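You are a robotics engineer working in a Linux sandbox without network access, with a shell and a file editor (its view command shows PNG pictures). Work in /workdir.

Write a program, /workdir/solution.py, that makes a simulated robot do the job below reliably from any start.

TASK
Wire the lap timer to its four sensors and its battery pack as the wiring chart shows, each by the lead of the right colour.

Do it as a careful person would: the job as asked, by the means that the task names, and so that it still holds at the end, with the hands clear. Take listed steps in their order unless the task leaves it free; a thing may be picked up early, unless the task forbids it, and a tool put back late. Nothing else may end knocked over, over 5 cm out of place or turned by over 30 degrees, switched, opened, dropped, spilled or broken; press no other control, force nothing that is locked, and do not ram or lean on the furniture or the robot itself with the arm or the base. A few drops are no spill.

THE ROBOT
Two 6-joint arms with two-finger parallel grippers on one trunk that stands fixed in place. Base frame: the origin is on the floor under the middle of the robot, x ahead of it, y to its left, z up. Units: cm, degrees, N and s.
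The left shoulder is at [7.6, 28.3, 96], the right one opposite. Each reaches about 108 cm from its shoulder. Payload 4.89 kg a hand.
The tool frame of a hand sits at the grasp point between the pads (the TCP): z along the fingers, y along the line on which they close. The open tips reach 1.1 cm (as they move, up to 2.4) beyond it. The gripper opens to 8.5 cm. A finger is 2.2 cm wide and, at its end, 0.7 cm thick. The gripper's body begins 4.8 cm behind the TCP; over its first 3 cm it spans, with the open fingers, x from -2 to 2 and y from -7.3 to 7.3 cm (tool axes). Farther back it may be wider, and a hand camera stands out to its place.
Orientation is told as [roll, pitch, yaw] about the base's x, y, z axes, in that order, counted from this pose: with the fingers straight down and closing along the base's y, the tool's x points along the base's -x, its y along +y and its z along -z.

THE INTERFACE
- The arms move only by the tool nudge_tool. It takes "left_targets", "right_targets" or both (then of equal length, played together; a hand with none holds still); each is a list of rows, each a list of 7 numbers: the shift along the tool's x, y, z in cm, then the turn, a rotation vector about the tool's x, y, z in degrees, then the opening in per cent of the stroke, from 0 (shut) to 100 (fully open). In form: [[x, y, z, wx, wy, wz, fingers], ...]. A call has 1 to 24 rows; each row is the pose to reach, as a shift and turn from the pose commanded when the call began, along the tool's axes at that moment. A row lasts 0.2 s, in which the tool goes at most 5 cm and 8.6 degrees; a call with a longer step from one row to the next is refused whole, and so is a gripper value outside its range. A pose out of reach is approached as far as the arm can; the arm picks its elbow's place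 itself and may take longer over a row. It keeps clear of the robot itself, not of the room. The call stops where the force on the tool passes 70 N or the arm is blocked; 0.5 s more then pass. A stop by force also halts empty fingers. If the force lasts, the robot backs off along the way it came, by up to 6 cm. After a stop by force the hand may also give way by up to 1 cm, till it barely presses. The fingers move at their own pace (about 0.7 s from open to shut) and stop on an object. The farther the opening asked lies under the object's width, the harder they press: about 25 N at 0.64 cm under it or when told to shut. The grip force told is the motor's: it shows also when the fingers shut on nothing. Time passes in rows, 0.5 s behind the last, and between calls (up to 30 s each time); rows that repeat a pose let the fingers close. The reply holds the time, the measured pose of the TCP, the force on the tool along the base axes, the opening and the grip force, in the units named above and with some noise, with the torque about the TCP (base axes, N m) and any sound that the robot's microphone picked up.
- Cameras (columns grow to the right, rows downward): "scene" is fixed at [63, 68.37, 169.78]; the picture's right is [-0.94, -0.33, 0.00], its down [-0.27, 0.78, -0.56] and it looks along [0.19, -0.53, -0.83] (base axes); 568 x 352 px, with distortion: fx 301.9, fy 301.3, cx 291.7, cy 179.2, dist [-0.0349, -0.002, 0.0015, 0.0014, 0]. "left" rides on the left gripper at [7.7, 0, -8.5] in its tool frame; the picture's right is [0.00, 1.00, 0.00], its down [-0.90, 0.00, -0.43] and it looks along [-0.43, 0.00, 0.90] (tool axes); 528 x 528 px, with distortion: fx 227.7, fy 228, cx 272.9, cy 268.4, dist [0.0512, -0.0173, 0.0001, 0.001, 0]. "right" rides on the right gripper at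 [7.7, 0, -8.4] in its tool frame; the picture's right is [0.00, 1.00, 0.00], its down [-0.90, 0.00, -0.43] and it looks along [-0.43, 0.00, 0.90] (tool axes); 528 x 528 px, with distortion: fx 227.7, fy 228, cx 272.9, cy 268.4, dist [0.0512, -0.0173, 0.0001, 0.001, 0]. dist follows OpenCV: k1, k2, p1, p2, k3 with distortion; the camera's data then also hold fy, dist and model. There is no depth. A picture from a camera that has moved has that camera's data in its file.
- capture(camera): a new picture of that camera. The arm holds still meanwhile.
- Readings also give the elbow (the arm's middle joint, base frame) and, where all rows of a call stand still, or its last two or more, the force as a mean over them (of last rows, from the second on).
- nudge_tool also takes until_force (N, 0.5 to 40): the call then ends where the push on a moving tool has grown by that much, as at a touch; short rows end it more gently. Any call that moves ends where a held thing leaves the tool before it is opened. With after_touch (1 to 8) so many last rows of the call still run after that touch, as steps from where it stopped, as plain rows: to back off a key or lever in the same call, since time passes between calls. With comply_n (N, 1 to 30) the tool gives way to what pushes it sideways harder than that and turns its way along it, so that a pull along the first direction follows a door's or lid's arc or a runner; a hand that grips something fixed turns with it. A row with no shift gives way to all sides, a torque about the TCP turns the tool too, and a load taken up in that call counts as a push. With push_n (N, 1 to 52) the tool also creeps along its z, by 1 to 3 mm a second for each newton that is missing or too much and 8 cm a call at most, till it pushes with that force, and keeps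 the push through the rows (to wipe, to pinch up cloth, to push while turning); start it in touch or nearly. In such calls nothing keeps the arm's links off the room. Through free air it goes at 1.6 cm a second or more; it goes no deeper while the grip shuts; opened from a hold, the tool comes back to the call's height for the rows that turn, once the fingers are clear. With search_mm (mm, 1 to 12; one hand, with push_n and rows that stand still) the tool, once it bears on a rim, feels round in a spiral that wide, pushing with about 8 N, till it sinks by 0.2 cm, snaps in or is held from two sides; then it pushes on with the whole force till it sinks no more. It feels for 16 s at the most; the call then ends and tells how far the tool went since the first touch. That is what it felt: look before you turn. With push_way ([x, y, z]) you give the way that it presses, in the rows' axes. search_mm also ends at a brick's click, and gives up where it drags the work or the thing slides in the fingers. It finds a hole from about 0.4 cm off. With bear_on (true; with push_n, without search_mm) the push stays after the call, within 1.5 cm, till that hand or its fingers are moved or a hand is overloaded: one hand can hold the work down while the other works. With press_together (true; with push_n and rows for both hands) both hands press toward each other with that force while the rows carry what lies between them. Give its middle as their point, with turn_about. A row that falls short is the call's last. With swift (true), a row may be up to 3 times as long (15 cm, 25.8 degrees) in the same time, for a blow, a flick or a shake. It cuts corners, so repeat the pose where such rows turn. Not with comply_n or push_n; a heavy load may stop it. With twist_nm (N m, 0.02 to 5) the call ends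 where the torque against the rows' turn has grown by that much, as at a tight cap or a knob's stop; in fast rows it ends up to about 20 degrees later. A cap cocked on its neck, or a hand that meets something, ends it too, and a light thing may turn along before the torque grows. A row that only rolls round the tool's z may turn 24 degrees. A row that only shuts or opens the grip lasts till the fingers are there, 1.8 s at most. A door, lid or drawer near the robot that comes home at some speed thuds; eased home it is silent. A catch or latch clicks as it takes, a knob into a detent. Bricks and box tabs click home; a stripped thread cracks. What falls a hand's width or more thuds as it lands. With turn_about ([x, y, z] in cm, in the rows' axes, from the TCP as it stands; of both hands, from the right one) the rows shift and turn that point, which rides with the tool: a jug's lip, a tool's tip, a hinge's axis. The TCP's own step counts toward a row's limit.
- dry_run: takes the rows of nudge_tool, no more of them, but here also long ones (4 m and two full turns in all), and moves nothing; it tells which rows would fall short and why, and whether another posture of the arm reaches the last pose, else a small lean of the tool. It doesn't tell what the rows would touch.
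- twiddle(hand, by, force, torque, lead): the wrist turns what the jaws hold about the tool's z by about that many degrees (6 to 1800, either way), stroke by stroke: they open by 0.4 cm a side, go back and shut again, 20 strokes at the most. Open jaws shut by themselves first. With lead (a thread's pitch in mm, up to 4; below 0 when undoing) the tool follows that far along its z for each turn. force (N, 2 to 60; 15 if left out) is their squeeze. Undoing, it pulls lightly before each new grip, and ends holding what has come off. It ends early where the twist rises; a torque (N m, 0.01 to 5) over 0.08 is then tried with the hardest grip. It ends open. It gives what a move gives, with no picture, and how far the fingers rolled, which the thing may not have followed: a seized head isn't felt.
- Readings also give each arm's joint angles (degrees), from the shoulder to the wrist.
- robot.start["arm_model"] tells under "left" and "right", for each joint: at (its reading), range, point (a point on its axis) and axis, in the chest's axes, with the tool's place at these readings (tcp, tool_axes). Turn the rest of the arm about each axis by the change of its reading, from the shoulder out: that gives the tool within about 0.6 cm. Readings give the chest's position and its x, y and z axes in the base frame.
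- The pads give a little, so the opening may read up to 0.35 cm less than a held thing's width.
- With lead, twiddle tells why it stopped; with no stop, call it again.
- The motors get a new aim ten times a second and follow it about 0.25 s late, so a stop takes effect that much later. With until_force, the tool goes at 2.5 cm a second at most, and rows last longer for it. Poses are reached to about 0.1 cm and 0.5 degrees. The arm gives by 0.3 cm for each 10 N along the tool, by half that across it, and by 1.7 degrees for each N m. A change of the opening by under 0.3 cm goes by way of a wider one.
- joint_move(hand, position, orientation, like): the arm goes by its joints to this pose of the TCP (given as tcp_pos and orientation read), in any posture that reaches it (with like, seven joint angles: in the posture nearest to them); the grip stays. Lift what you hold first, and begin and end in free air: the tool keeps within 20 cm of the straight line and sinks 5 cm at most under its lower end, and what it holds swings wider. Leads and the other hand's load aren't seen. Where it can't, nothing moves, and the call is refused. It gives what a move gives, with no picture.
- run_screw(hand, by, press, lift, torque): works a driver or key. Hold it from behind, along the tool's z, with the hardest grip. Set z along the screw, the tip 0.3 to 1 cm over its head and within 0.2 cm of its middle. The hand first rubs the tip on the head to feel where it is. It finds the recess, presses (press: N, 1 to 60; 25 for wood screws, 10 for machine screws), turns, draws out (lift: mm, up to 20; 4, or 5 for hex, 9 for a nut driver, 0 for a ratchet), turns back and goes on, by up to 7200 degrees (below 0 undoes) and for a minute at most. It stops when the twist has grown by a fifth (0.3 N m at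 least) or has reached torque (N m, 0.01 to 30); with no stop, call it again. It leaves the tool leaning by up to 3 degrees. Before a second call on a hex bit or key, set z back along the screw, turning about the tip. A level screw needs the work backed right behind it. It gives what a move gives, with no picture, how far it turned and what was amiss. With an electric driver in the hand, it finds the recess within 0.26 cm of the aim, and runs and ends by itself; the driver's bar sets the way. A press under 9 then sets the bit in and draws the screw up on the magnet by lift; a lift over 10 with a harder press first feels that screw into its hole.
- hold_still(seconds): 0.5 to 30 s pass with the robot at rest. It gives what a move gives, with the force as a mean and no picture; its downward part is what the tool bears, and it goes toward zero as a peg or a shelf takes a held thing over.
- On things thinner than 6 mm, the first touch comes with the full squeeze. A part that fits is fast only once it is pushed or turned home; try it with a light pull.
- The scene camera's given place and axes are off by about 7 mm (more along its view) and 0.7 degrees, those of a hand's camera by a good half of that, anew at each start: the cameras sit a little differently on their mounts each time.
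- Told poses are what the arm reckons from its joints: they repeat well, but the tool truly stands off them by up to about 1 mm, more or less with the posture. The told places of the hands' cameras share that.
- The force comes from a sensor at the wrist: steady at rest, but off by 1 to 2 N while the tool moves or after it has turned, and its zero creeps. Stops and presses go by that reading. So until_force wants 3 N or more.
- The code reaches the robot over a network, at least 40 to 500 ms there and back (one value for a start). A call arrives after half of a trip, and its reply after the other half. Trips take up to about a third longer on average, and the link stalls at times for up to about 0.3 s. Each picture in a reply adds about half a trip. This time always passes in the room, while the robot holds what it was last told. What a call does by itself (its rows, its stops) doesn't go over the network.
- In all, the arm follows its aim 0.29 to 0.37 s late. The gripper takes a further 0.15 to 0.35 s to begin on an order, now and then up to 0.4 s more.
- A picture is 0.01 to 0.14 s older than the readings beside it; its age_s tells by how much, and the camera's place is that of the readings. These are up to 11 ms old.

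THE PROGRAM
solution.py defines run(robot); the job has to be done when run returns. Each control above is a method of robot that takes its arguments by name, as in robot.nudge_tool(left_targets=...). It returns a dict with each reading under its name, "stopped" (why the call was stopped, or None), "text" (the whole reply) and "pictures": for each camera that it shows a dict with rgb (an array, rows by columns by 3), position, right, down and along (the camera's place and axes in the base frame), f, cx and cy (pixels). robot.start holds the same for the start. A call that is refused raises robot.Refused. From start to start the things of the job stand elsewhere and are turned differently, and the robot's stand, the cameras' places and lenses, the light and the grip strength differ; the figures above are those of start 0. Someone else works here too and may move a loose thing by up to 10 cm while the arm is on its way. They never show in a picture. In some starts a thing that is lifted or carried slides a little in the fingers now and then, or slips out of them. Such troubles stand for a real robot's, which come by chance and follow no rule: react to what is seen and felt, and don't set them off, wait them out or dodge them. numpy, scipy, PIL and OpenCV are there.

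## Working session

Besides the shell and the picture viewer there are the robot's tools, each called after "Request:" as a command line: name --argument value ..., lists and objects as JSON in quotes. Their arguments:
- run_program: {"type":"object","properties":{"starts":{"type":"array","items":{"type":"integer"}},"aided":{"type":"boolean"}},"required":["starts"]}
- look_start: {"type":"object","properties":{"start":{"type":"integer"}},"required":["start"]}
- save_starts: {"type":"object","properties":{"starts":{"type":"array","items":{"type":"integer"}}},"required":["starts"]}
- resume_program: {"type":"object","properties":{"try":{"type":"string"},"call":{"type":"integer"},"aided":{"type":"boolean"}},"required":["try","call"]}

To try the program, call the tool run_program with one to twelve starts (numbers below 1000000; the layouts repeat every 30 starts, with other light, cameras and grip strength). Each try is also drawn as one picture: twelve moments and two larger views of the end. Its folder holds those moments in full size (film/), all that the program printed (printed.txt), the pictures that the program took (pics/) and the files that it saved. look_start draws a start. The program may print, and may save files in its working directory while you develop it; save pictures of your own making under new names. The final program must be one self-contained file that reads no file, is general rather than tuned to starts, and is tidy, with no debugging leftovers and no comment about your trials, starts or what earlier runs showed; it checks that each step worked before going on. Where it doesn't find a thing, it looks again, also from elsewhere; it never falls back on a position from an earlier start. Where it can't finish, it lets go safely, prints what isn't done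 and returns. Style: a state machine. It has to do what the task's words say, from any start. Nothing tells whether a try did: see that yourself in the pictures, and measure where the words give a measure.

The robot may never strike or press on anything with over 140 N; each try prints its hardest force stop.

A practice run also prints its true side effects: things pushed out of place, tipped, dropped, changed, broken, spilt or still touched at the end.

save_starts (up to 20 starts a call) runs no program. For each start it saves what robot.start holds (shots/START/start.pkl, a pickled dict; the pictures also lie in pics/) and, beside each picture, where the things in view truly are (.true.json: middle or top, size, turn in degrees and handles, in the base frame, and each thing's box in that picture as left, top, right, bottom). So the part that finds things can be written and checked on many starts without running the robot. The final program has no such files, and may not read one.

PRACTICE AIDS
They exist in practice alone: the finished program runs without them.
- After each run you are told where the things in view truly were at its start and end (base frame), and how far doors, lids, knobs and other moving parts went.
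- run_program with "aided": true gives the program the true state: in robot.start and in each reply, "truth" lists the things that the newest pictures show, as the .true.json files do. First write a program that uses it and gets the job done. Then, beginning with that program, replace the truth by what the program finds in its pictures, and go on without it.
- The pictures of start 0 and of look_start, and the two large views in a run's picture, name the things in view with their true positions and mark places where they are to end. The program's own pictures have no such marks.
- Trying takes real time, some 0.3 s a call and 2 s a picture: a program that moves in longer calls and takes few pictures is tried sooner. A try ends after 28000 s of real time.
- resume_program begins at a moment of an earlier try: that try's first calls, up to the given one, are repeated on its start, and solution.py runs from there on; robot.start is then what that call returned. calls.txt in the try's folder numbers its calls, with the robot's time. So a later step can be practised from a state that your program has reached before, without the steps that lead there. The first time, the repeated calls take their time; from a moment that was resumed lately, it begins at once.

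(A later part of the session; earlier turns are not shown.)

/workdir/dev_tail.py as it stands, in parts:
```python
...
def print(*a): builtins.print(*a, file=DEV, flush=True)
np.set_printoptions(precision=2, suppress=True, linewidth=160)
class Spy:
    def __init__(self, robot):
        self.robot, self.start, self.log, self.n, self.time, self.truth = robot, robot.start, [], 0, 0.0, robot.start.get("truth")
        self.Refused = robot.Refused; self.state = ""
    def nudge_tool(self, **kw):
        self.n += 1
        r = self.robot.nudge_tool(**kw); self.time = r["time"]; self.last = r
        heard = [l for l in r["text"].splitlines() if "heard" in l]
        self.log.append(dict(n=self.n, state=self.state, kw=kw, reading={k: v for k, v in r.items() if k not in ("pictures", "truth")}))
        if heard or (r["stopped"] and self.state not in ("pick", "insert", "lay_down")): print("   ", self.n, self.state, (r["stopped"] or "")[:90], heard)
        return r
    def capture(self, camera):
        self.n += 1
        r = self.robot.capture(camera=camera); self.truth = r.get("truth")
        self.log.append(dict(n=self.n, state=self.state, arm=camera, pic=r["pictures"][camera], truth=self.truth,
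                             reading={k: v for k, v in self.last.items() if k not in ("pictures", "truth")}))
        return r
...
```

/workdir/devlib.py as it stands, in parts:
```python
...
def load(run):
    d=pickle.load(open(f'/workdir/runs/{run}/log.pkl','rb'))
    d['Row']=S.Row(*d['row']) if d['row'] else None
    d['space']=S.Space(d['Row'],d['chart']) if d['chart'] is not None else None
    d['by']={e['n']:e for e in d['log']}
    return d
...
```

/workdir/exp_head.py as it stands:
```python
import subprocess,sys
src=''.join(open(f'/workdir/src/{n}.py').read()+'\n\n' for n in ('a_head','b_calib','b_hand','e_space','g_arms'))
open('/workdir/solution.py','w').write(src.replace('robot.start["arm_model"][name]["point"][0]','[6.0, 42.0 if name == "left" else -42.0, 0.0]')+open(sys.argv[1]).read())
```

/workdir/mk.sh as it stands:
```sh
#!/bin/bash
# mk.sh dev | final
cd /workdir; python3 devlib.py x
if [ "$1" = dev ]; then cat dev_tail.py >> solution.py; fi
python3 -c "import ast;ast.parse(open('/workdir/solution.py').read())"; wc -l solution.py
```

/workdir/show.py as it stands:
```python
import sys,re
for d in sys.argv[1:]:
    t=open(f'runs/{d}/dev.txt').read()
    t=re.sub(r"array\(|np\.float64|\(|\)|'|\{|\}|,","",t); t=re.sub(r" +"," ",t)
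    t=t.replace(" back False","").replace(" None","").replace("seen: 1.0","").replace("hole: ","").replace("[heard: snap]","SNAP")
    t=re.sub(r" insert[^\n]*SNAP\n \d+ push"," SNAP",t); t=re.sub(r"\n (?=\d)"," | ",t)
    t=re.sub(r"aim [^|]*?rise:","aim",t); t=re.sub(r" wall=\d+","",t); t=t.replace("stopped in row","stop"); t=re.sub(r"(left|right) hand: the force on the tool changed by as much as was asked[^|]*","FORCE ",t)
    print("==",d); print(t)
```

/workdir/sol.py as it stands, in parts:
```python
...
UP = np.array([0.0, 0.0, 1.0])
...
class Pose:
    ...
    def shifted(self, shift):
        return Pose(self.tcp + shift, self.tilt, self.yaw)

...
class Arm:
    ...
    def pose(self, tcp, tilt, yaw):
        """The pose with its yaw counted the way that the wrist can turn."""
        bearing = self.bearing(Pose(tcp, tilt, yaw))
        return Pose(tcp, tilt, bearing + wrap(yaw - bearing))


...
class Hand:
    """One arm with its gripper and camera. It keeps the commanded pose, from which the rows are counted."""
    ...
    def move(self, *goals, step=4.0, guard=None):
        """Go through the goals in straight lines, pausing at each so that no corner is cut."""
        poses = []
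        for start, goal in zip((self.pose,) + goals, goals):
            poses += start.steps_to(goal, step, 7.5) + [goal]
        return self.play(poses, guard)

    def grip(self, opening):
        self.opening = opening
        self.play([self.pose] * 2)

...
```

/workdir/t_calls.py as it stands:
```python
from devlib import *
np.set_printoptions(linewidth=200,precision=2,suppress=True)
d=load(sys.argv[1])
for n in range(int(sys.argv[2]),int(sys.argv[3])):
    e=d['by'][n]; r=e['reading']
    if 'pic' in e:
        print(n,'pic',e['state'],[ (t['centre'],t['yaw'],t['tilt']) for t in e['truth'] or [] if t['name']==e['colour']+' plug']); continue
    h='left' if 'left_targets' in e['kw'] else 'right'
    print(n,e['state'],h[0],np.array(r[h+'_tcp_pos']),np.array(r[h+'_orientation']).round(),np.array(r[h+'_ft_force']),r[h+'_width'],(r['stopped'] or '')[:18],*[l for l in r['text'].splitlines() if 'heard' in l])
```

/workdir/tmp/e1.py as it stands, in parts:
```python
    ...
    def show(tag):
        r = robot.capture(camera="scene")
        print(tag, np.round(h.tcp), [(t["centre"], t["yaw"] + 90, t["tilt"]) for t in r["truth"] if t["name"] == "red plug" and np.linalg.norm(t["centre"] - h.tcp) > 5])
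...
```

```bash
cd /workdir && python3 - <<'E'
s=open('dev_tail.py').read()
s=s.replace('''        self.Refused = robot.Refused; self.state = ""
    def nudge_tool(self, **kw):
        self.n += 1
        r = self.robot.nudge_tool(**kw); self.time''','''        self.Refused = robot.Refused; self.state = ""
        self.rng = np.random.default_rng(int(np.asarray(robot.start["pictures"]["scene"]["rgb"], int).sum())); self.drops = DEV_DROPS
    def nudge_tool(self, **kw):
        key = next(k for k in kw if k.endswith("_targets")); hits = np.nonzero(self.rng.random(len(kw[key])) < 0.008)[0]
        if self.state == "carry" and self.drops and len(hits):
            self.drops -= 1
            r = self.call(**{**kw, key: kw[key][:hits[0] + 1]}); print("   ", self.n, "DROP at", np.round(r[key[:-8] + "_tcp_pos"]))
            self.call(**{key: [[0, 0, 0, 0, 0, 0, 28]] * 2})
            return {**self.call(**{key: [[0, 0, 0, 0, 0, 0, 0]] * 2}), "stopped": "dropped"}
        return self.call(**kw)
    def call(self, **kw):
        self.n += 1
        r = self.robot.nudge_tool(**kw); self.time''')
s=s.replace("class Spy:","DEV_DROPS = 3\nclass Spy:")
open('dev_tail.py','w').write(s)
E
cat > odd.sh <<'E'
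#!/bin/bash
# only the lines of dev.txt that are not a plain pick + snap
python3 show.py "$@" | grep -vE "^[0-9]+ t=[0-9]+ [a-z]+ [a-z]+ plug [^|]*\| [0-9]+ picked[^|]*\| [0-9]+ aim[^|]*\| [0-9]+ SNAP gap: [-0-9.]+$|^blue: |^All five|^$" | sed -E 's/ cost: [0-9.]+ tilt: [0-9.]+//; s/ t=[0-9]+//' | cut -c1-300
E
chmod +x odd.sh; ./mk.sh dev
```

```text
1577 solution.py
```

Request:
run_program --starts '[13,15,16,18,19,20,21,22]' --aided true

```text
start 13: the program ran to its end; ended at 1184 s after 376 calls; force stops 0; side effects: none; picture: runs/018_start13/film.png
truly, at the start (base frame, cm): blue lead middle [98.1, -43.9, 74.3]; blue plug middle [112.0, -40.2, 74.7], turned -99.0 degrees; blue plug middle [111.1, -45.9, 74.7], turned -99.0 degrees; red lead middle [89.3, 17.0, 76.8]; white lead middle [82.1, 35.0, 74.3]; white plug middle [94.1, 43.3, 74.7], turned -59.0 degrees; white plug middle [95.1, 37.5, 74.7], turned -70.0 degrees; green lead middle [93.3, 27.0, 74.3]; green plug middle [106.7, 30.9, 74.7], turned -86.0 degrees; green plug middle [107.4, 25.1, 74.7], turned -86.0 degrees; yellow lead middle [90.4, -38.5, 74.3]; yellow plug middle [103.5, -33.9, 74.7], turned -83.0 degrees; yellow plug middle [104.3, -39.6, 74.7], turned -83.0 degrees
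truly, at the end (base frame, cm): blue lead middle [68.4, 6.9, 75.6]; blue plug middle [80.6, 0.8, 77.6], turned -90.0 degrees; blue plug middle [80.4, 13.0, 77.7], turned -91.0 degrees; red lead middle [71.3, -6.3, 77.0]; red plug middle [80.6, -2.6, 77.6], turned 90.0 degrees; red plug middle [80.6, -19.5, 77.6], turned 90.0 degrees; white lead middle [68.4, -2.0, 76.1]; white plug middle [80.6, 6.5, 77.6], turned -89.0 degrees; white plug middle [80.6, -6.0, 77.5], turned 85.0 degrees; green lead middle [70.2, -21.1, 76.0]; green plug middle [80.6, -9.4, 77.6], turned -90.0 degrees; green plug middle [80.6, -32.5, 77.6], turned 90.0 degrees; yellow lead middle [68.5, -19.7, 75.8]; yellow plug middle [80.6, -26.0, 77.6], turned -90.0 degrees; yellow plug middle [80.6, -12.8, 77.6], turned -90.0 degrees
{'red': 4, 'green': 2, 'blue': 3, 'yellow': 3, 'white': 3} 10

start 15: the program ran to its end; ended at 1057 s after 347 calls; force stops 0; side effects: none; picture: runs/018_start15/film.png
truly, at the start (base frame, cm): blue lead middle [74.8, -50.2, 74.3]; blue plug middle [88.5, -52.9, 74.7], turned -113.0 degrees; blue plug middle [86.2, -58.3, 74.7], turned -113.0 degrees; red lead middle [73.1, 28.2, 74.3]; red plug middle [86.7, 31.6, 74.7], turned -88.0 degrees; red plug middle [86.9, 25.8, 74.7], turned -88.0 degrees; white lead middle [75.9, 42.5, 74.3]; white plug middle [88.9, 47.8, 74.7], turned -80.0 degrees; white plug middle [89.9, 42.1, 74.7], turned -80.0 degrees; green lead middle [93.4, 21.4, 74.3]; green plug middle [104.4, 29.8, 74.7], turned -65.0 degrees; green plug middle [106.8, 24.5, 74.7], turned -65.0 degrees; yellow lead middle [82.8, -38.2, 74.3]; yellow plug middle [96.3, -33.2, 74.7], turned -102.0 degrees; yellow plug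 middle [95.2, -38.8, 74.7], turned -102.0 degrees
truly, at the end (base frame, cm): blue lead middle [70.3, 4.3, 76.0]; blue plug middle [80.6, 13.0, 77.6], turned 90.0 degrees; blue plug middle [80.6, 0.8, 77.6], turned -91.0 degrees; red lead middle [72.6, -14.1, 76.5]; red plug middle [80.6, -2.6, 77.6], turned -90.0 degrees; red plug middle [80.6, -19.5, 77.6], turned -90.0 degrees; white lead middle [68.4, -1.2, 76.6]; white plug middle [80.6, 6.5, 77.6], turned -90.0 degrees; white plug middle [80.6, -6.0, 77.6], turned 90.0 degrees; green lead middle [69.4, -19.2, 76.4]; green plug middle [80.6, -9.4, 77.6], turned -90.0 degrees; green plug middle [80.6, -32.5, 77.6], turned 91.0 degrees; yellow lead middle [70.4, -18.9, 77.9]; yellow plug middle [80.6, -12.8, 77.6], turned -90.0 degrees; yellow plug middle [80.6, -26.0, 77.6], turned -90.0 degrees
{'red': 3, 'green': 2, 'blue': 3, 'yellow': 2, 'white': 3} 10

start 16: the program ran to its end; ended at 1042 s after 327 calls; force stops 0; side effects: none; picture: runs/018_start16/film.png
truly, at the start (base frame, cm): blue lead middle [73.5, -46.4, 74.3]; blue plug middle [87.1, -43.2, 74.7], turned -89.0 degrees; blue plug middle [87.3, -49.0, 74.7], turned -89.0 degrees; red lead middle [79.5, 22.5, 74.3]; red plug middle [90.8, 29.4, 74.7], turned -58.0 degrees; red plug middle [93.8, 24.5, 74.7], turned -58.0 degrees; white lead middle [86.2, 50.0, 74.3]; white plug middle [99.8, 53.3, 74.7], turned -88.0 degrees; white plug middle [100.0, 47.5, 74.7], turned -88.0 degrees; green lead middle [92.2, 41.8, 74.3]; green plug middle [106.2, 41.5, 74.7], turned -103.0 degrees; green plug middle [104.9, 35.8, 74.7], turned -103.0 degrees; yellow lead middle [93.7, -30.0, 74.3]; yellow plug middle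 [106.8, -23.8, 74.7], turned -96.0 degrees; yellow plug middle [106.2, -29.6, 74.7], turned -96.0 degrees
truly, at the end (base frame, cm): blue lead middle [67.9, 11.8, 76.1]; blue plug middle [80.6, 5.8, 77.6], turned 90.0 degrees; blue plug middle [80.6, 18.0, 77.6], turned -90.0 degrees; red lead middle [68.8, -6.1, 76.1]; red plug middle [80.6, 2.4, 77.6], turned -90.0 degrees; red plug middle [80.6, -14.5, 77.6], turned 90.0 degrees; white lead middle [69.7, 5.0, 76.8]; white plug middle [80.6, -1.0, 77.6], turned 90.0 degrees; white plug middle [80.6, 11.5, 77.6], turned 90.0 degrees; green lead middle [70.4, -15.9, 76.5]; green plug middle [80.6, -4.4, 77.6], turned -90.0 degrees; green plug middle [80.6, -27.5, 77.6], turned 90.0 degrees; yellow lead middle [69.9, -11.6, 76.6]; yellow plug middle [80.6, -7.8, 77.6], turned -90.0 degrees; yellow plug middle [80.6, -21.0, 77.6], turned -91.0 degrees
{'red': 2, 'green': 2, 'blue': 4, 'yellow': 2, 'white': 3} 10

start 18: the program ran to its end; ended at 1213 s after 378 calls; force stops 0; side effects: none; picture: runs/018_start18/film.png
truly, at the start (base frame, cm): blue lead middle [96.1, -41.7, 74.3]; blue plug middle [110.0, -42.9, 74.7], turned -107.0 degrees; blue plug middle [108.3, -48.5, 74.7], turned -107.0 degrees; red lead middle [76.2, 23.4, 74.3]; red plug middle [88.9, 27.8, 74.7], turned -74.0 degrees; red plug middle [90.5, 22.3, 74.7], turned -74.0 degrees; white lead middle [84.7, 43.8, 74.3]; white plug middle [96.1, 52.0, 74.7], turned -66.0 degrees; white plug middle [98.4, 46.7, 74.7], turned -66.0 degrees; green lead middle [96.6, 30.0, 74.3]; green plug middle [107.6, 32.8, 74.7], turned -58.0 degrees; green plug middle [110.7, 27.9, 74.7], turned -58.0 degrees; yellow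 lead middle [94.6, -33.4, 74.4]; yellow plug middle [108.3, -29.3, 74.7], turned -92.0 degrees; yellow plug middle [108.1, -35.1, 74.7], turned -92.0 degrees
truly, at the end (base frame, cm): blue lead middle [68.5, 11.3, 75.4]; blue plug middle [80.6, 5.8, 77.6], turned -90.0 degrees; blue plug middle [80.6, 18.0, 77.6], turned -90.0 degrees; red lead middle [68.9, -4.9, 75.9]; red plug middle [80.6, 2.4, 77.6], turned -90.0 degrees; red plug middle [80.6, -14.5, 77.6], turned 90.0 degrees; white lead middle [68.5, 4.4, 75.2]; white plug middle [80.6, -1.0, 77.6], turned -90.0 degrees; white plug middle [80.6, 11.5, 77.6], turned -90.0 degrees; green lead middle [71.6, -13.4, 76.2]; green plug middle [80.6, -4.4, 77.6], turned -90.0 degrees; green plug middle [80.5, -27.5, 77.5], turned -91.0 degrees; yellow lead middle [68.5, -15.0, 76.1]; yellow plug middle [80.6, -21.0, 77.6], turned -90.0 degrees; yellow plug middle [80.6, -7.8, 77.6], turned -90.0 degrees
{'red': 2, 'green': 3, 'blue': 4, 'yellow': 3, 'white': 4} 10

start 19: the program ran to its end; ended at 1089 s after 322 calls; force stops 0; side effects: none; picture: runs/018_start19/film.png
truly, at the start (base frame, cm): blue lead middle [87.0, -48.3, 74.3]; blue plug middle [100.6, -45.4, 74.7], turned -90.0 degrees; blue plug middle [100.6, -51.2, 74.7], turned -90.0 degrees; red lead middle [80.2, 22.5, 74.3]; red plug middle [91.4, 29.4, 74.7], turned -58.0 degrees; red plug middle [94.5, 24.5, 74.7], turned -58.0 degrees; white lead middle [97.2, 38.8, 74.3]; white plug middle [111.2, 37.8, 74.7], turned -106.0 degrees; white plug middle [109.5, 32.2, 74.7], turned -106.0 degrees; green lead middle [77.4, 41.7, 74.3]; green plug middle [91.0, 45.2, 74.7], turned -88.0 degrees; green plug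 middle [91.2, 39.4, 74.7], turned -88.0 degrees; yellow lead middle [92.4, -33.1, 74.3]; yellow plug middle [106.6, -30.9, 74.7], turned -103.0 degrees; yellow plug middle [105.3, -36.6, 74.7], turned -103.0 degrees
truly, at the end (base frame, cm): blue lead middle [68.4, 11.8, 75.4]; blue plug middle [80.6, 5.8, 77.6], turned -90.0 degrees; blue plug middle [80.6, 18.0, 77.6], turned -90.0 degrees; red lead middle [69.0, -6.5, 75.8]; red plug middle [80.6, 2.4, 77.6], turned -89.0 degrees; red plug middle [80.6, -14.5, 77.6], turned 90.0 degrees; white lead middle [68.3, 5.7, 75.6]; white plug middle [80.6, -1.0, 77.6], turned -90.0 degrees; white plug middle [80.6, 11.5, 77.6], turned -90.0 degrees; green lead middle [69.8, -15.7, 76.2]; green plug middle [80.6, -27.5, 77.6], turned -90.0 degrees; green plug middle [80.5, -4.4, 77.5], turned -89.0 degrees; yellow lead middle [67.5, -16.3, 75.5]; yellow plug middle [80.6, -7.8, 77.6], turned -90.0 degrees; yellow plug middle [80.6, -21.0, 77.6], turned -90.0 degrees
{'red': 3, 'green': 2, 'blue': 2, 'yellow': 4, 'white': 2} 10

start 20: the program ran to its end; ended at 1012 s after 330 calls; force stops 0; side effects: none; picture: runs/018_start20/film.png
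truly, at the start (base frame, cm): blue lead middle [84.1, -54.0, 74.3]; blue plug middle [95.9, -46.5, 74.7], turned -70.0 degrees; blue plug middle [97.9, -52.0, 74.7], turned -70.0 degrees; red lead middle [78.6, 33.9, 74.3]; red plug middle [92.1, 36.9, 74.7], turned -85.0 degrees; red plug middle [92.4, 31.2, 74.7], turned -90.0 degrees; white lead middle [94.9, 37.8, 74.3]; white plug middle [108.8, 36.0, 74.7], turned -109.0 degrees; white plug middle [106.8, 30.6, 74.7], turned -109.0 degrees; green lead middle [87.8, 41.0, 74.4]; green plug middle [101.7, 43.1, 74.7], turned -93.0 degrees; green plug middle [101.3, 37.2, 74.7], turned -100.0 degrees; yellow lead middle [75.8, -33.7, 74.3]; yellow plug middle [89.5, -36.7, 74.7], turned -90.0 degrees
truly, at the end (base frame, cm): blue lead middle [68.3, 12.0, 75.6]; blue plug middle [80.6, 5.8, 77.6], turned -24.0 degrees; blue plug middle [80.6, 18.0, 77.6], turned -90.0 degrees; red lead middle [69.1, -6.1, 75.5]; red plug middle [80.6, -14.5, 77.6], turned -90.0 degrees; red plug middle [80.6, 2.4, 77.6], turned -90.0 degrees; white lead middle [68.2, 5.8, 75.6]; white plug middle [80.6, -1.0, 77.5], turned -91.0 degrees; white plug middle [80.6, 11.5, 77.6], turned -90.0 degrees; green lead middle [69.7, -16.1, 77.2]; green plug middle [80.6, -4.4, 77.6], turned -90.0 degrees; green plug middle [80.6, -27.5, 77.6], turned 92.0 degrees; yellow lead middle [68.7, -15.0, 75.3]; yellow plug middle [80.6, -21.0, 77.6], turned -90.0 degrees; yellow plug middle [80.6, -7.8, 77.6], turned -90.0 degrees
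{'red': 2, 'green': 3, 'blue': 3, 'yellow': 3, 'white': 2} 10

start 21: the program ran to its end; ended at 1080 s after 324 calls; force stops 0; side effects: none; picture: runs/018_start21/film.png
truly, at the start (base frame, cm): blue lead middle [75.4, -53.3, 74.3]; blue plug middle [86.4, -44.6, 74.7], turned -64.0 degrees; blue plug middle [89.0, -49.8, 74.7], turned -64.0 degrees; red lead middle [84.2, 24.1, 74.3]; red plug middle [98.1, 26.2, 74.7], turned -93.0 degrees; red plug middle [97.7, 20.4, 74.7], turned -93.0 degrees; white lead middle [76.2, 59.7, 74.3]; white plug middle [85.9, 49.6, 74.7], turned -124.0 degrees; green lead middle [90.7, 31.0, 74.3]; green plug middle [103.5, 32.5, 74.7], turned -79.0 degrees; green plug middle [104.7, 26.8, 74.7], turned -79.0 degrees; yellow lead middle [82.7, -42.0, 74.3]; yellow plug middle [94.0, -34.4, 74.7], turned -62.0 degrees; yellow plug middle [96.7, -39.5, 74.7], turned -62.0 degrees
truly, at the end (base frame, cm): blue lead middle [68.4, 11.0, 76.7]; blue plug middle [80.6, 18.0, 77.6], turned 91.0 degrees; blue plug middle [80.6, 5.8, 77.6], turned -90.0 degrees; red lead middle [68.8, -6.2, 76.5]; red plug middle [80.6, 2.4, 77.6], turned -90.0 degrees; red plug middle [80.6, -14.5, 77.6], turned 90.0 degrees; white lead middle [72.0, 0.1, 75.5]; white plug middle [80.6, 11.5, 77.6], turned -90.0 degrees; white plug middle [80.6, -1.0, 77.6], turned -90.0 degrees; green lead middle [70.2, -16.4, 76.1]; green plug middle [80.6, -27.5, 77.5], turned -90.0 degrees; green plug middle [80.6, -4.4, 77.6], turned 90.0 degrees; yellow lead middle [71.0, -10.1, 75.5]; yellow plug middle [80.6, -7.8, 77.6], turned -90.0 degrees; yellow plug middle [80.6, -21.0, 77.6], turned -90.0 degrees
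{'red': 3, 'green': 3, 'blue': 2, 'yellow': 2, 'white': 3} 10

start 22: the program ran to its end; ended at 1252 s after 389 calls; force stops 0; side effects: none; picture: runs/018_start22/film.png
truly, at the start (base frame, cm): blue lead middle [92.2, -43.5, 74.3]; blue plug middle [106.2, -44.9, 74.7], turned -105.0 degrees; red lead middle [83.4, 23.3, 74.3]; red plug middle [92.9, 21.2, 74.7], turned -67.0 degrees; red plug middle [95.2, 15.9, 74.7], turned -67.0 degrees; white lead middle [77.4, 53.4, 74.3]; white plug middle [91.4, 51.8, 74.7], turned -108.0 degrees; white plug middle [89.5, 46.3, 74.7], turned -108.0 degrees; green lead middle [85.5, 40.8, 74.3]; green plug middle [99.4, 38.5, 74.7], turned -112.0 degrees; green plug middle [97.2, 33.1, 74.7], turned -112.0 degrees; yellow lead middle [97.8, -39.8, 74.4]; yellow plug middle [109.4, -32.4, 74.7], turned -74.0 degrees; yellow plug middle [111.8, -37.8, 74.7], turned -68.0 degrees
truly, at the end (base frame, cm): blue lead middle [68.4, 11.8, 75.4]; blue plug middle [80.6, 5.8, 77.6], turned -90.0 degrees; blue plug middle [80.6, 18.0, 77.6], turned -89.0 degrees; red lead middle [71.4, -7.4, 76.0]; red plug middle [80.6, -14.5, 77.6], turned 91.0 degrees; red plug middle [80.6, 2.4, 77.5], turned -90.0 degrees; white lead middle [68.4, 4.7, 75.4]; white plug middle [80.6, 11.5, 77.6], turned 88.0 degrees; white plug middle [80.6, -1.0, 77.6], turned 90.0 degrees; green lead middle [70.5, -16.0, 75.3]; green plug middle [80.6, -27.5, 77.6], turned -90.0 degrees; green plug middle [80.6, -4.4, 77.6], turned -90.0 degrees; yellow lead middle [68.5, -14.9, 75.6]; yellow plug middle [80.6, -21.0, 77.6], turned -90.0 degrees; yellow plug middle [80.6, -7.8, 77.6], turned -90.0 degrees
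{'red': 3, 'green': 2, 'blue': 3, 'yellow': 2, 'white': 5} 10
```

```bash
cd /workdir; ./odd.sh 018_start{13,15,16,18,19,20,21,22} | sed -E 's/ picked w: [0-9.]+ dz:/ dz/; s/\[heard: /[/g' | grep -v "slipped in the fingers" | cut -c1-200; python3 - <<'E'
from devlib import *
d=load('018_start13'); last=None
for e in d['log']:
    for t in e.get('truth') or []:
        if t['name']=='blue plug' and abs(t['centre'][1]-13)<0.5 and t['centre'][0]>80 and t['centre']!=last: last=t['centre']; print(e['n'],e['state'],e['colour'],t['centre'],t['yaw'],t['tilt'])
E
```

```text
== 018_start13
34 white left plug [93.81 43.39] tilt 20 yaw 30 cost 0.0 6 | 41 dz 0.11 | 44 DROP at [ 77. 43. 123.] | 45 carry [thud]
141 yellow right plug [104.37 -39.44] tilt 20 yaw 10 cost 0.6 8 | 148 dz 0.28 | 150 DROP at [ 85. -42. 113.] | 151 carry [thud]
159 red left plug [101.72 20.63] tilt 20 yaw 4 cost 1.0 1 | 166 dz 0.18 | 168 DROP at [ 77. 24. 127.] | 169 carry [thud]
221 red left plug [76.37 14.99] tilt 20 yaw 40 back True cost 4.0 [72.97 18.77] -135 | 228 dz 0.13
300 blue right plug [111.16 -45.9 ] tilt 40 yaw -8 cost 7.0 [ 75.45 -46.47] 0 | 307 dz 0.22
end 376 red: 4 green: 2 blue: 3 yellow: 3 white: 3
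== 018_start15
75 blue right plug [ 63.7 -30.48] tilt 20 yaw -80 cost 0.0 5 | 82 dz 0.05 | 83 DROP at [ 63. -29. 79.]
115 red left plug [86.73 31.68] tilt 20 yaw 2 cost 0.0 1 | 122 dz 0.05 | 125 DROP at [ 78. 36. 124.] | 126 carry [thud]
180 white left plug [90.08 42.14] tilt 20 yaw 8 cost 0.0 6 | 187 dz 0.06 | 190 DROP at [ 76. 39. 120.] | 191 carry [thud]
end 347 red: 3 green: 2 blue: 3 yellow: 2 white: 3
== 018_start16
34 blue right plug [ 87.27 -49. ] tilt 20 yaw 0 cost 0.0 0 | 41 dz 0.05 | 44 DROP at [ 70. -3. 106.] | 45 carry [thud]
76 blue right plug [ 68.77 -22.51] tilt 20 yaw -77 cost 0.0 5 | 83 dz 0.08 | 84 DROP at [ 69. -16. 82.]
160 white left plug [99.77 53.37] tilt 20 yaw -0 cost 0.0 6 | 167 dz 0.09 | 170 DROP at [ 72. 32. 113.] | 171 carry [thud]
end 327 red: 2 green: 2 blue: 4 yellow: 2 white: 3
== 018_start18
56 white left plug [72.24 44.48] tilt 20 yaw 70 cost 0.0 2 | 63 dz 0.07 | 65 DROP at [71. 22. 82.]
74 white left plug [72.75 25.07] tilt 20 yaw 35 cost 3.2 2 | 81 dz 0.21 | 83 DROP at [74. -1. 83.]
156 blue right plug [108.29 -48.59] tilt 35 yaw -17 cost 0.8 0 | 163 dz 0.04 | 164 carry stop 7 right hand: the held thing left the tool; the commanded pose is now the []
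172 blue right plug [110.07 -43.08] tilt 40 yaw -17 cost 4.0 [ 75.36 -43.02] 0 | 179 dz 0.02
239 green left cable 5 [104.01 30.37] tilt 30 yaw 17 cost 7.0 [76.83 30.41] 17 | 246 dz 0.03
305 yellow right cable 5 [103.47 -29.31] tilt 30 yaw 25 cost 7.0 [ 76.73 -43.12] 25 | 312 dz 0.03 | 314 DROP at [ 70. -36. 82.]
end 378 red: 2 green: 3 blue: 4 yellow: 3 white: 4
== 018_start19
34 red left plug [91.28 29.56] tilt 15 yaw 30 cost 0.2 1 | 41 dz 0.06 | 43 DROP at [ 78. 29. 123.] | 44 carry [thud]
96 yellow right plug [105.59 -36.64] tilt 25 yaw -13 cost 0.2 8 | 103 dz 0.08 | 107 DROP at [ 71. -20. 88.] | 108 carry [thud]
116 yellow right plug [ 66.24 -40.87] tilt 20 yaw -88 cost 0.0 8 | 123 dz 0.1 | 125 DROP at [ 70. -43. 99.] | 126 carry [thud]
end 322 red: 3 green: 2 blue: 2 yellow: 4 white: 2
== 018_start20
34 yellow right plug [ 89.5 -36.83] tilt 20 yaw 3 cost 0.0 8 | 41 dz -0.04 | 43 DROP at [ 77. -39. 127.] | 44 carry [thud]
141 blue right plug [ 95.66 -46.4 ] tilt 20 yaw 17 cost 0.0 0 | 148 dz -0.03 | 150 DROP at [ 80. -51. 118.] | 151 carry [thud thud]
235 green right plug [70.92 32.84] tilt 25 yaw 70 cost 0.6 9 | 243 dz -0.03 | 247 DROP at [ 76. -27. 82.]
end 330 red: 2 green: 3 blue: 3 yellow: 3 white: 2
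== 018_start21
34 white left plug [86.04 49.63] tilt 20 yaw -30 cost 0.0 6 | 41 dz 0.11 | 44 DROP at [ 77. 45. 121.] | 45 carry [thud]
188 red left plug [98.22 26.06] tilt 20 yaw -5 cost 2.0 1 | 195 dz 0.48 | 196 DROP at [91. 27. 97.] | 197 carry [thud]
207 green left plug [104.81 26.83] tilt 25 yaw 8 cost 0.2 3 | 214 dz 0.12 | 216 DROP at [ 85. 31. 114.] | 217 carry [thud]
end 324 red: 3 green: 3 blue: 2 yellow: 2 white: 3
== 018_start22
34 white left plug [89.55 46.37] tilt 20 yaw -15 cost 0.0 6 | 41 dz 0.06 | 44 DROP at [ 70. 11. 103.]
53 white left plug [67.54 37.72] tilt 20 yaw 75 cost 0.0 6 | 60 dz 0.07 | 65 DROP at [ 71. 24. 108.] | 66 carry [thud]
74 white left plug [70.29 50.8 ] tilt 20 yaw 102 cost 0.0 6 | 82 dz 0.08 | 83 DROP at [71. 50. 82.]
209 blue right plug [ 68.02 -30.97] tilt 20 yaw -77 cost 0.0 5 | 216 dz 0.12 | 222 aim -0.16 pitch: 10.94
blue lead: its plug did not go into the socket
255 red left plug [92.81 21.35] tilt 0 yaw -158 back True cost 5.0 [72.65 23.18] -135 | 263 dz 0.05
end 389 red: 3 green: 2 blue: 3 yellow: 2 white: 5
364 survey blue [80.4, 13.0, 77.7] -91.0 87
```

```bash
cd /workdir && tail -8 runs/018_start13/dev.txt | cut -c1-200; python3 t_calls.py 018_start13 356 365;  python3 t_calls.py 018_start22 219 226
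```

```text
    338 push {'gap': -1.23}
345 t=1101 wall=1242 blue ('right', 'plug', array([ 65.57, -31.76]), 'tilt 20 yaw -75 back False cost 0.0', 5, None)
    352 picked {'w': 1.33, 'dz': 0.24, 'cost': 0.0, 'tilt': 20.0}
    358 aim {'hole': [-0.0, 0.06, 0.24], 'seen': 1.0, 'rise': 0.0, 'pitch': -9.44}
    360 insert  ['heard: snap']
    360 push {'gap': -1.78}
All five leads are plugged in.
end 376 t=1184 wall=1346 {'red': 4, 'green': 2, 'blue': 3, 'yellow': 3, 'white': 3}
356 carry r [75.44 12.97 82.34] [ -0. -20.   0.] [0.1 1.1 0.3] 1.28 
357 insert r [75.46 13.01 79.08] [ -0. -20.   0.] [-0.4 -0.8  0.3] 1.28 
358 pic insert [([80.6, 0.8, 77.6], -90.0, 90), ([75.9, 12.9, 77.3], -95.0, 78)]
359 insert r [77.47 13.09 79.59] [  0. -29.   0.] [ 0.1  0.6 -1. ] 1.28 
360 insert r [79.74 13.06 79.43] [ -0. -29.   0.] [-9.6 -0.6 -2.3] 1.28  heard: snap
361 let_go r [79.74 13.06 79.44] [  0. -29.   0.] [0.4 0.2 0.1] 2.15 
362 let_go r [80.11 13.04 83.84] [  0. -29.   0.] [-0.2  0.   1.1] 2.15 
363 survey r [75.   -8.95 97.85] [0. 0. 0.] [-0.3  0.5  1.1] 8.53 
364 pic survey [([80.6, 0.8, 77.6], -90.0, 90), ([80.4, 13.0, 77.7], -91.0, 87)]
219 carry r [70.   10.34 82.5 ] [  0. -20. -12.] [ 0.   1.2 -1.5] 1.28 
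220 carry r [75.57 18.06 82.5 ] [  0. -20.   0.] [-0.5  0.8 -0.7] 1.28 
221 insert r [75.57 18.05 79.08] [  0. -20.   0.] [ 0.2 -0.4  0.4] 1.28 
222 pic insert [([80.6, 5.8, 77.7], -89.0, 88), ([76.5, 18.2, 76.8], -84.0, 102)]
223 set_aside r [ 71.93 -10.87  82.55] [  0. -20.   0.] [ 0.1  0.1 -0.7] 1.28 
224 set_aside r [ 74.62 -20.53  82.47] [  0. -20.   0.] [-0.5 -0.3  0.1] 1.28 
225 lay_down r [ 74.62 -20.53  82.49] [  0. -20.   0.] [-0.3 -0.8  0.1] 1.28 
```

```bash
cd /workdir && cat > tmp/exp1.py <<'E'
def run(robot):
    np.set_printoptions(precision=2, suppress=True)
    h = Hand(robot, "right"); h.opening = 0.0
    def say(t): print(t, h.tcp, np.array(h.reading["right_ft_force"]), h.width, (h.reading["stopped"] or "")[:20], [l for l in h.reading["text"].splitlines() if "heard" in l])
    def plug(): print([(t["centre"], t["tilt"]) for t in robot.capture(camera="right")["truth"] if t["name"] == "blue plug"])
    say("start"); plug()
    h.move(h.pose.shifted(np.array([1.5, 0, 0])), step=0.16, guard=15.0); say("push"); plug()
    for k in range(9):
        h.move(h.pose.shifted(np.array([-0.1, 0, 0])), step=0.1); say("pull"); plug()
    h.grip(2.2); say("open")
    h.move(h.pose.shifted(5 * UP), step=1.5); plug()
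E
python3 exp_head.py tmp/exp1.py; grep -hE "^[0-9]+ t=.*'plug'" runs/01[578]_start*/dev.txt | sed -E "s/.*array\(\[ *([-0-9.]+) *, *([-0-9.]+) *\]\).*/\1/" | sort -n | head -30 | tr '\n' ' '
```

```text
63.09 63.7 64.29 65.12 65.5 65.57 65.57 65.97 65.99 66.09 66.24 66.3 66.41 66.75 66.8 66.92 67.29 67.33 67.37 67.39 67.39 67.47 67.47 67.52 67.53 67.54 67.61 67.62 67.78 67.8 
```

Request:
resume_program --try "runs/018_start13" --call 360 --aided true

```text
start 13: the program ran to its end; ended at 1168 s after 24 calls; force stops 0; side effects: none; picture: runs/019_start13/film.png
truly, at the start (base frame, cm): blue lead middle [98.1, -43.9, 74.3]; blue plug middle [112.0, -40.2, 74.7], turned -99.0 degrees; blue plug middle [111.1, -45.9, 74.7], turned -99.0 degrees; red lead middle [89.3, 17.0, 76.8]; white lead middle [82.1, 35.0, 74.3]; white plug middle [94.1, 43.3, 74.7], turned -59.0 degrees; white plug middle [95.1, 37.5, 74.7], turned -70.0 degrees; green lead middle [93.3, 27.0, 74.3]; green plug middle [106.7, 30.9, 74.7], turned -86.0 degrees; green plug middle [107.4, 25.1, 74.7], turned -86.0 degrees; yellow lead middle [90.4, -38.5, 74.3]; yellow plug middle [103.5, -33.9, 74.7], turned -83.0 degrees; yellow plug middle [104.3, -39.6, 74.7], turned -83.0 degrees
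truly, at the end (base frame, cm): blue lead middle [67.5, 6.3, 75.2]; blue plug middle [80.6, 0.8, 77.6], turned -90.0 degrees; blue plug middle [78.9, 12.9, 74.7], turned -78.0 degrees; red lead middle [71.3, -6.3, 77.0]; red plug middle [80.6, -2.6, 77.6], turned 90.0 degrees; red plug middle [80.6, -19.5, 77.6], turned 90.0 degrees; white lead middle [68.4, -2.0, 76.1]; white plug middle [80.6, 6.5, 77.6], turned -89.0 degrees; white plug middle [80.6, -6.0, 77.5], turned 85.0 degrees; green lead middle [70.2, -21.1, 76.0]; green plug middle [80.6, -9.4, 77.6], turned -90.0 degrees; green plug middle [80.6, -32.5, 77.6], turned 90.0 degrees; yellow lead middle [68.5, -19.7, 75.8]; yellow plug middle [80.6, -26.0, 77.6], turned -90.0 degrees; yellow plug middle [80.6, -12.8, 77.6], turned -90.0 degrees; wiring chart middle [104.1, -9.5, 92.3], turned -87.0 degrees
start [79.73 13.06 79.43] [-9.6 -0.6 -2.3] 1.28  ['heard: snap']
[([80.6, 0.8, 77.6], 90), ([80.4, 13.0, 77.7], 86)]
push [79.84 13.06 79.43] [-0.4  0.9 -3.2] 1.28 stopped in row 6 (ri []
[([80.6, 0.8, 77.6], 90), ([80.6, 13.0, 77.7], 86)]
pull [79.84 13.05 79.43] [-1.3  0.7 -5.1] 1.28  []
[([80.6, 0.8, 77.6], 90), ([80.6, 13.0, 77.7], 87)]
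pull [79.82 13.04 79.41] [ 2.9  1.9 -6.7] 1.28  []
[([80.6, 0.8, 77.6], 90), ([80.6, 13.0, 77.7], 87)]
pull [79.82 13.04 79.41] [ 5.   1.4 -6.6] 1.28  []
[([80.6, 0.8, 77.6], 90), ([80.6, 13.0, 77.7], 87)]
pull [79.81 13.04 79.4 ] [ 9.2  2.9 -7.7] 1.28  []
[([80.6, 0.8, 77.6], 90), ([80.5, 13.0, 77.7], 87)]
pull [79.81 13.04 79.4 ] [ 9.3  3.1 -7.6] 1.28  []
[([80.6, 0.8, 77.6], 90), ([80.5, 13.0, 77.7], 87)]
pull [79.67 13.02 79.41] [ 9.4  3.3 -7.2] 1.28  []
[([80.6, 0.8, 77.6], 90), ([80.4, 13.0, 77.7], 87)]
pull [79.52 13.02 79.41] [ 9.5  2.8 -7.1] 1.28  []
[([80.6, 0.8, 77.6], 90), ([80.2, 13.0, 77.7], 87)]
pull [79.07 13.05 79.46] [ 0.9  0.9 -5.5] 1.28  ['heard: pop']
[([80.6, 0.8, 77.6], 90), ([79.8, 13.0, 77.7], 87)]
pull [79.03 13.06 79.45] [ 0.7 -1.4 -3.9] 1.28  []
[([80.6, 0.8, 77.6], 90), ([79.7, 13.0, 77.7], 87)]
open [79.01 13.05 79.56] [-0.2  0.3  0.4] 2.15  []
[([80.6, 0.8, 77.6], 90), ([78.9, 12.9, 74.7], 87)]
```

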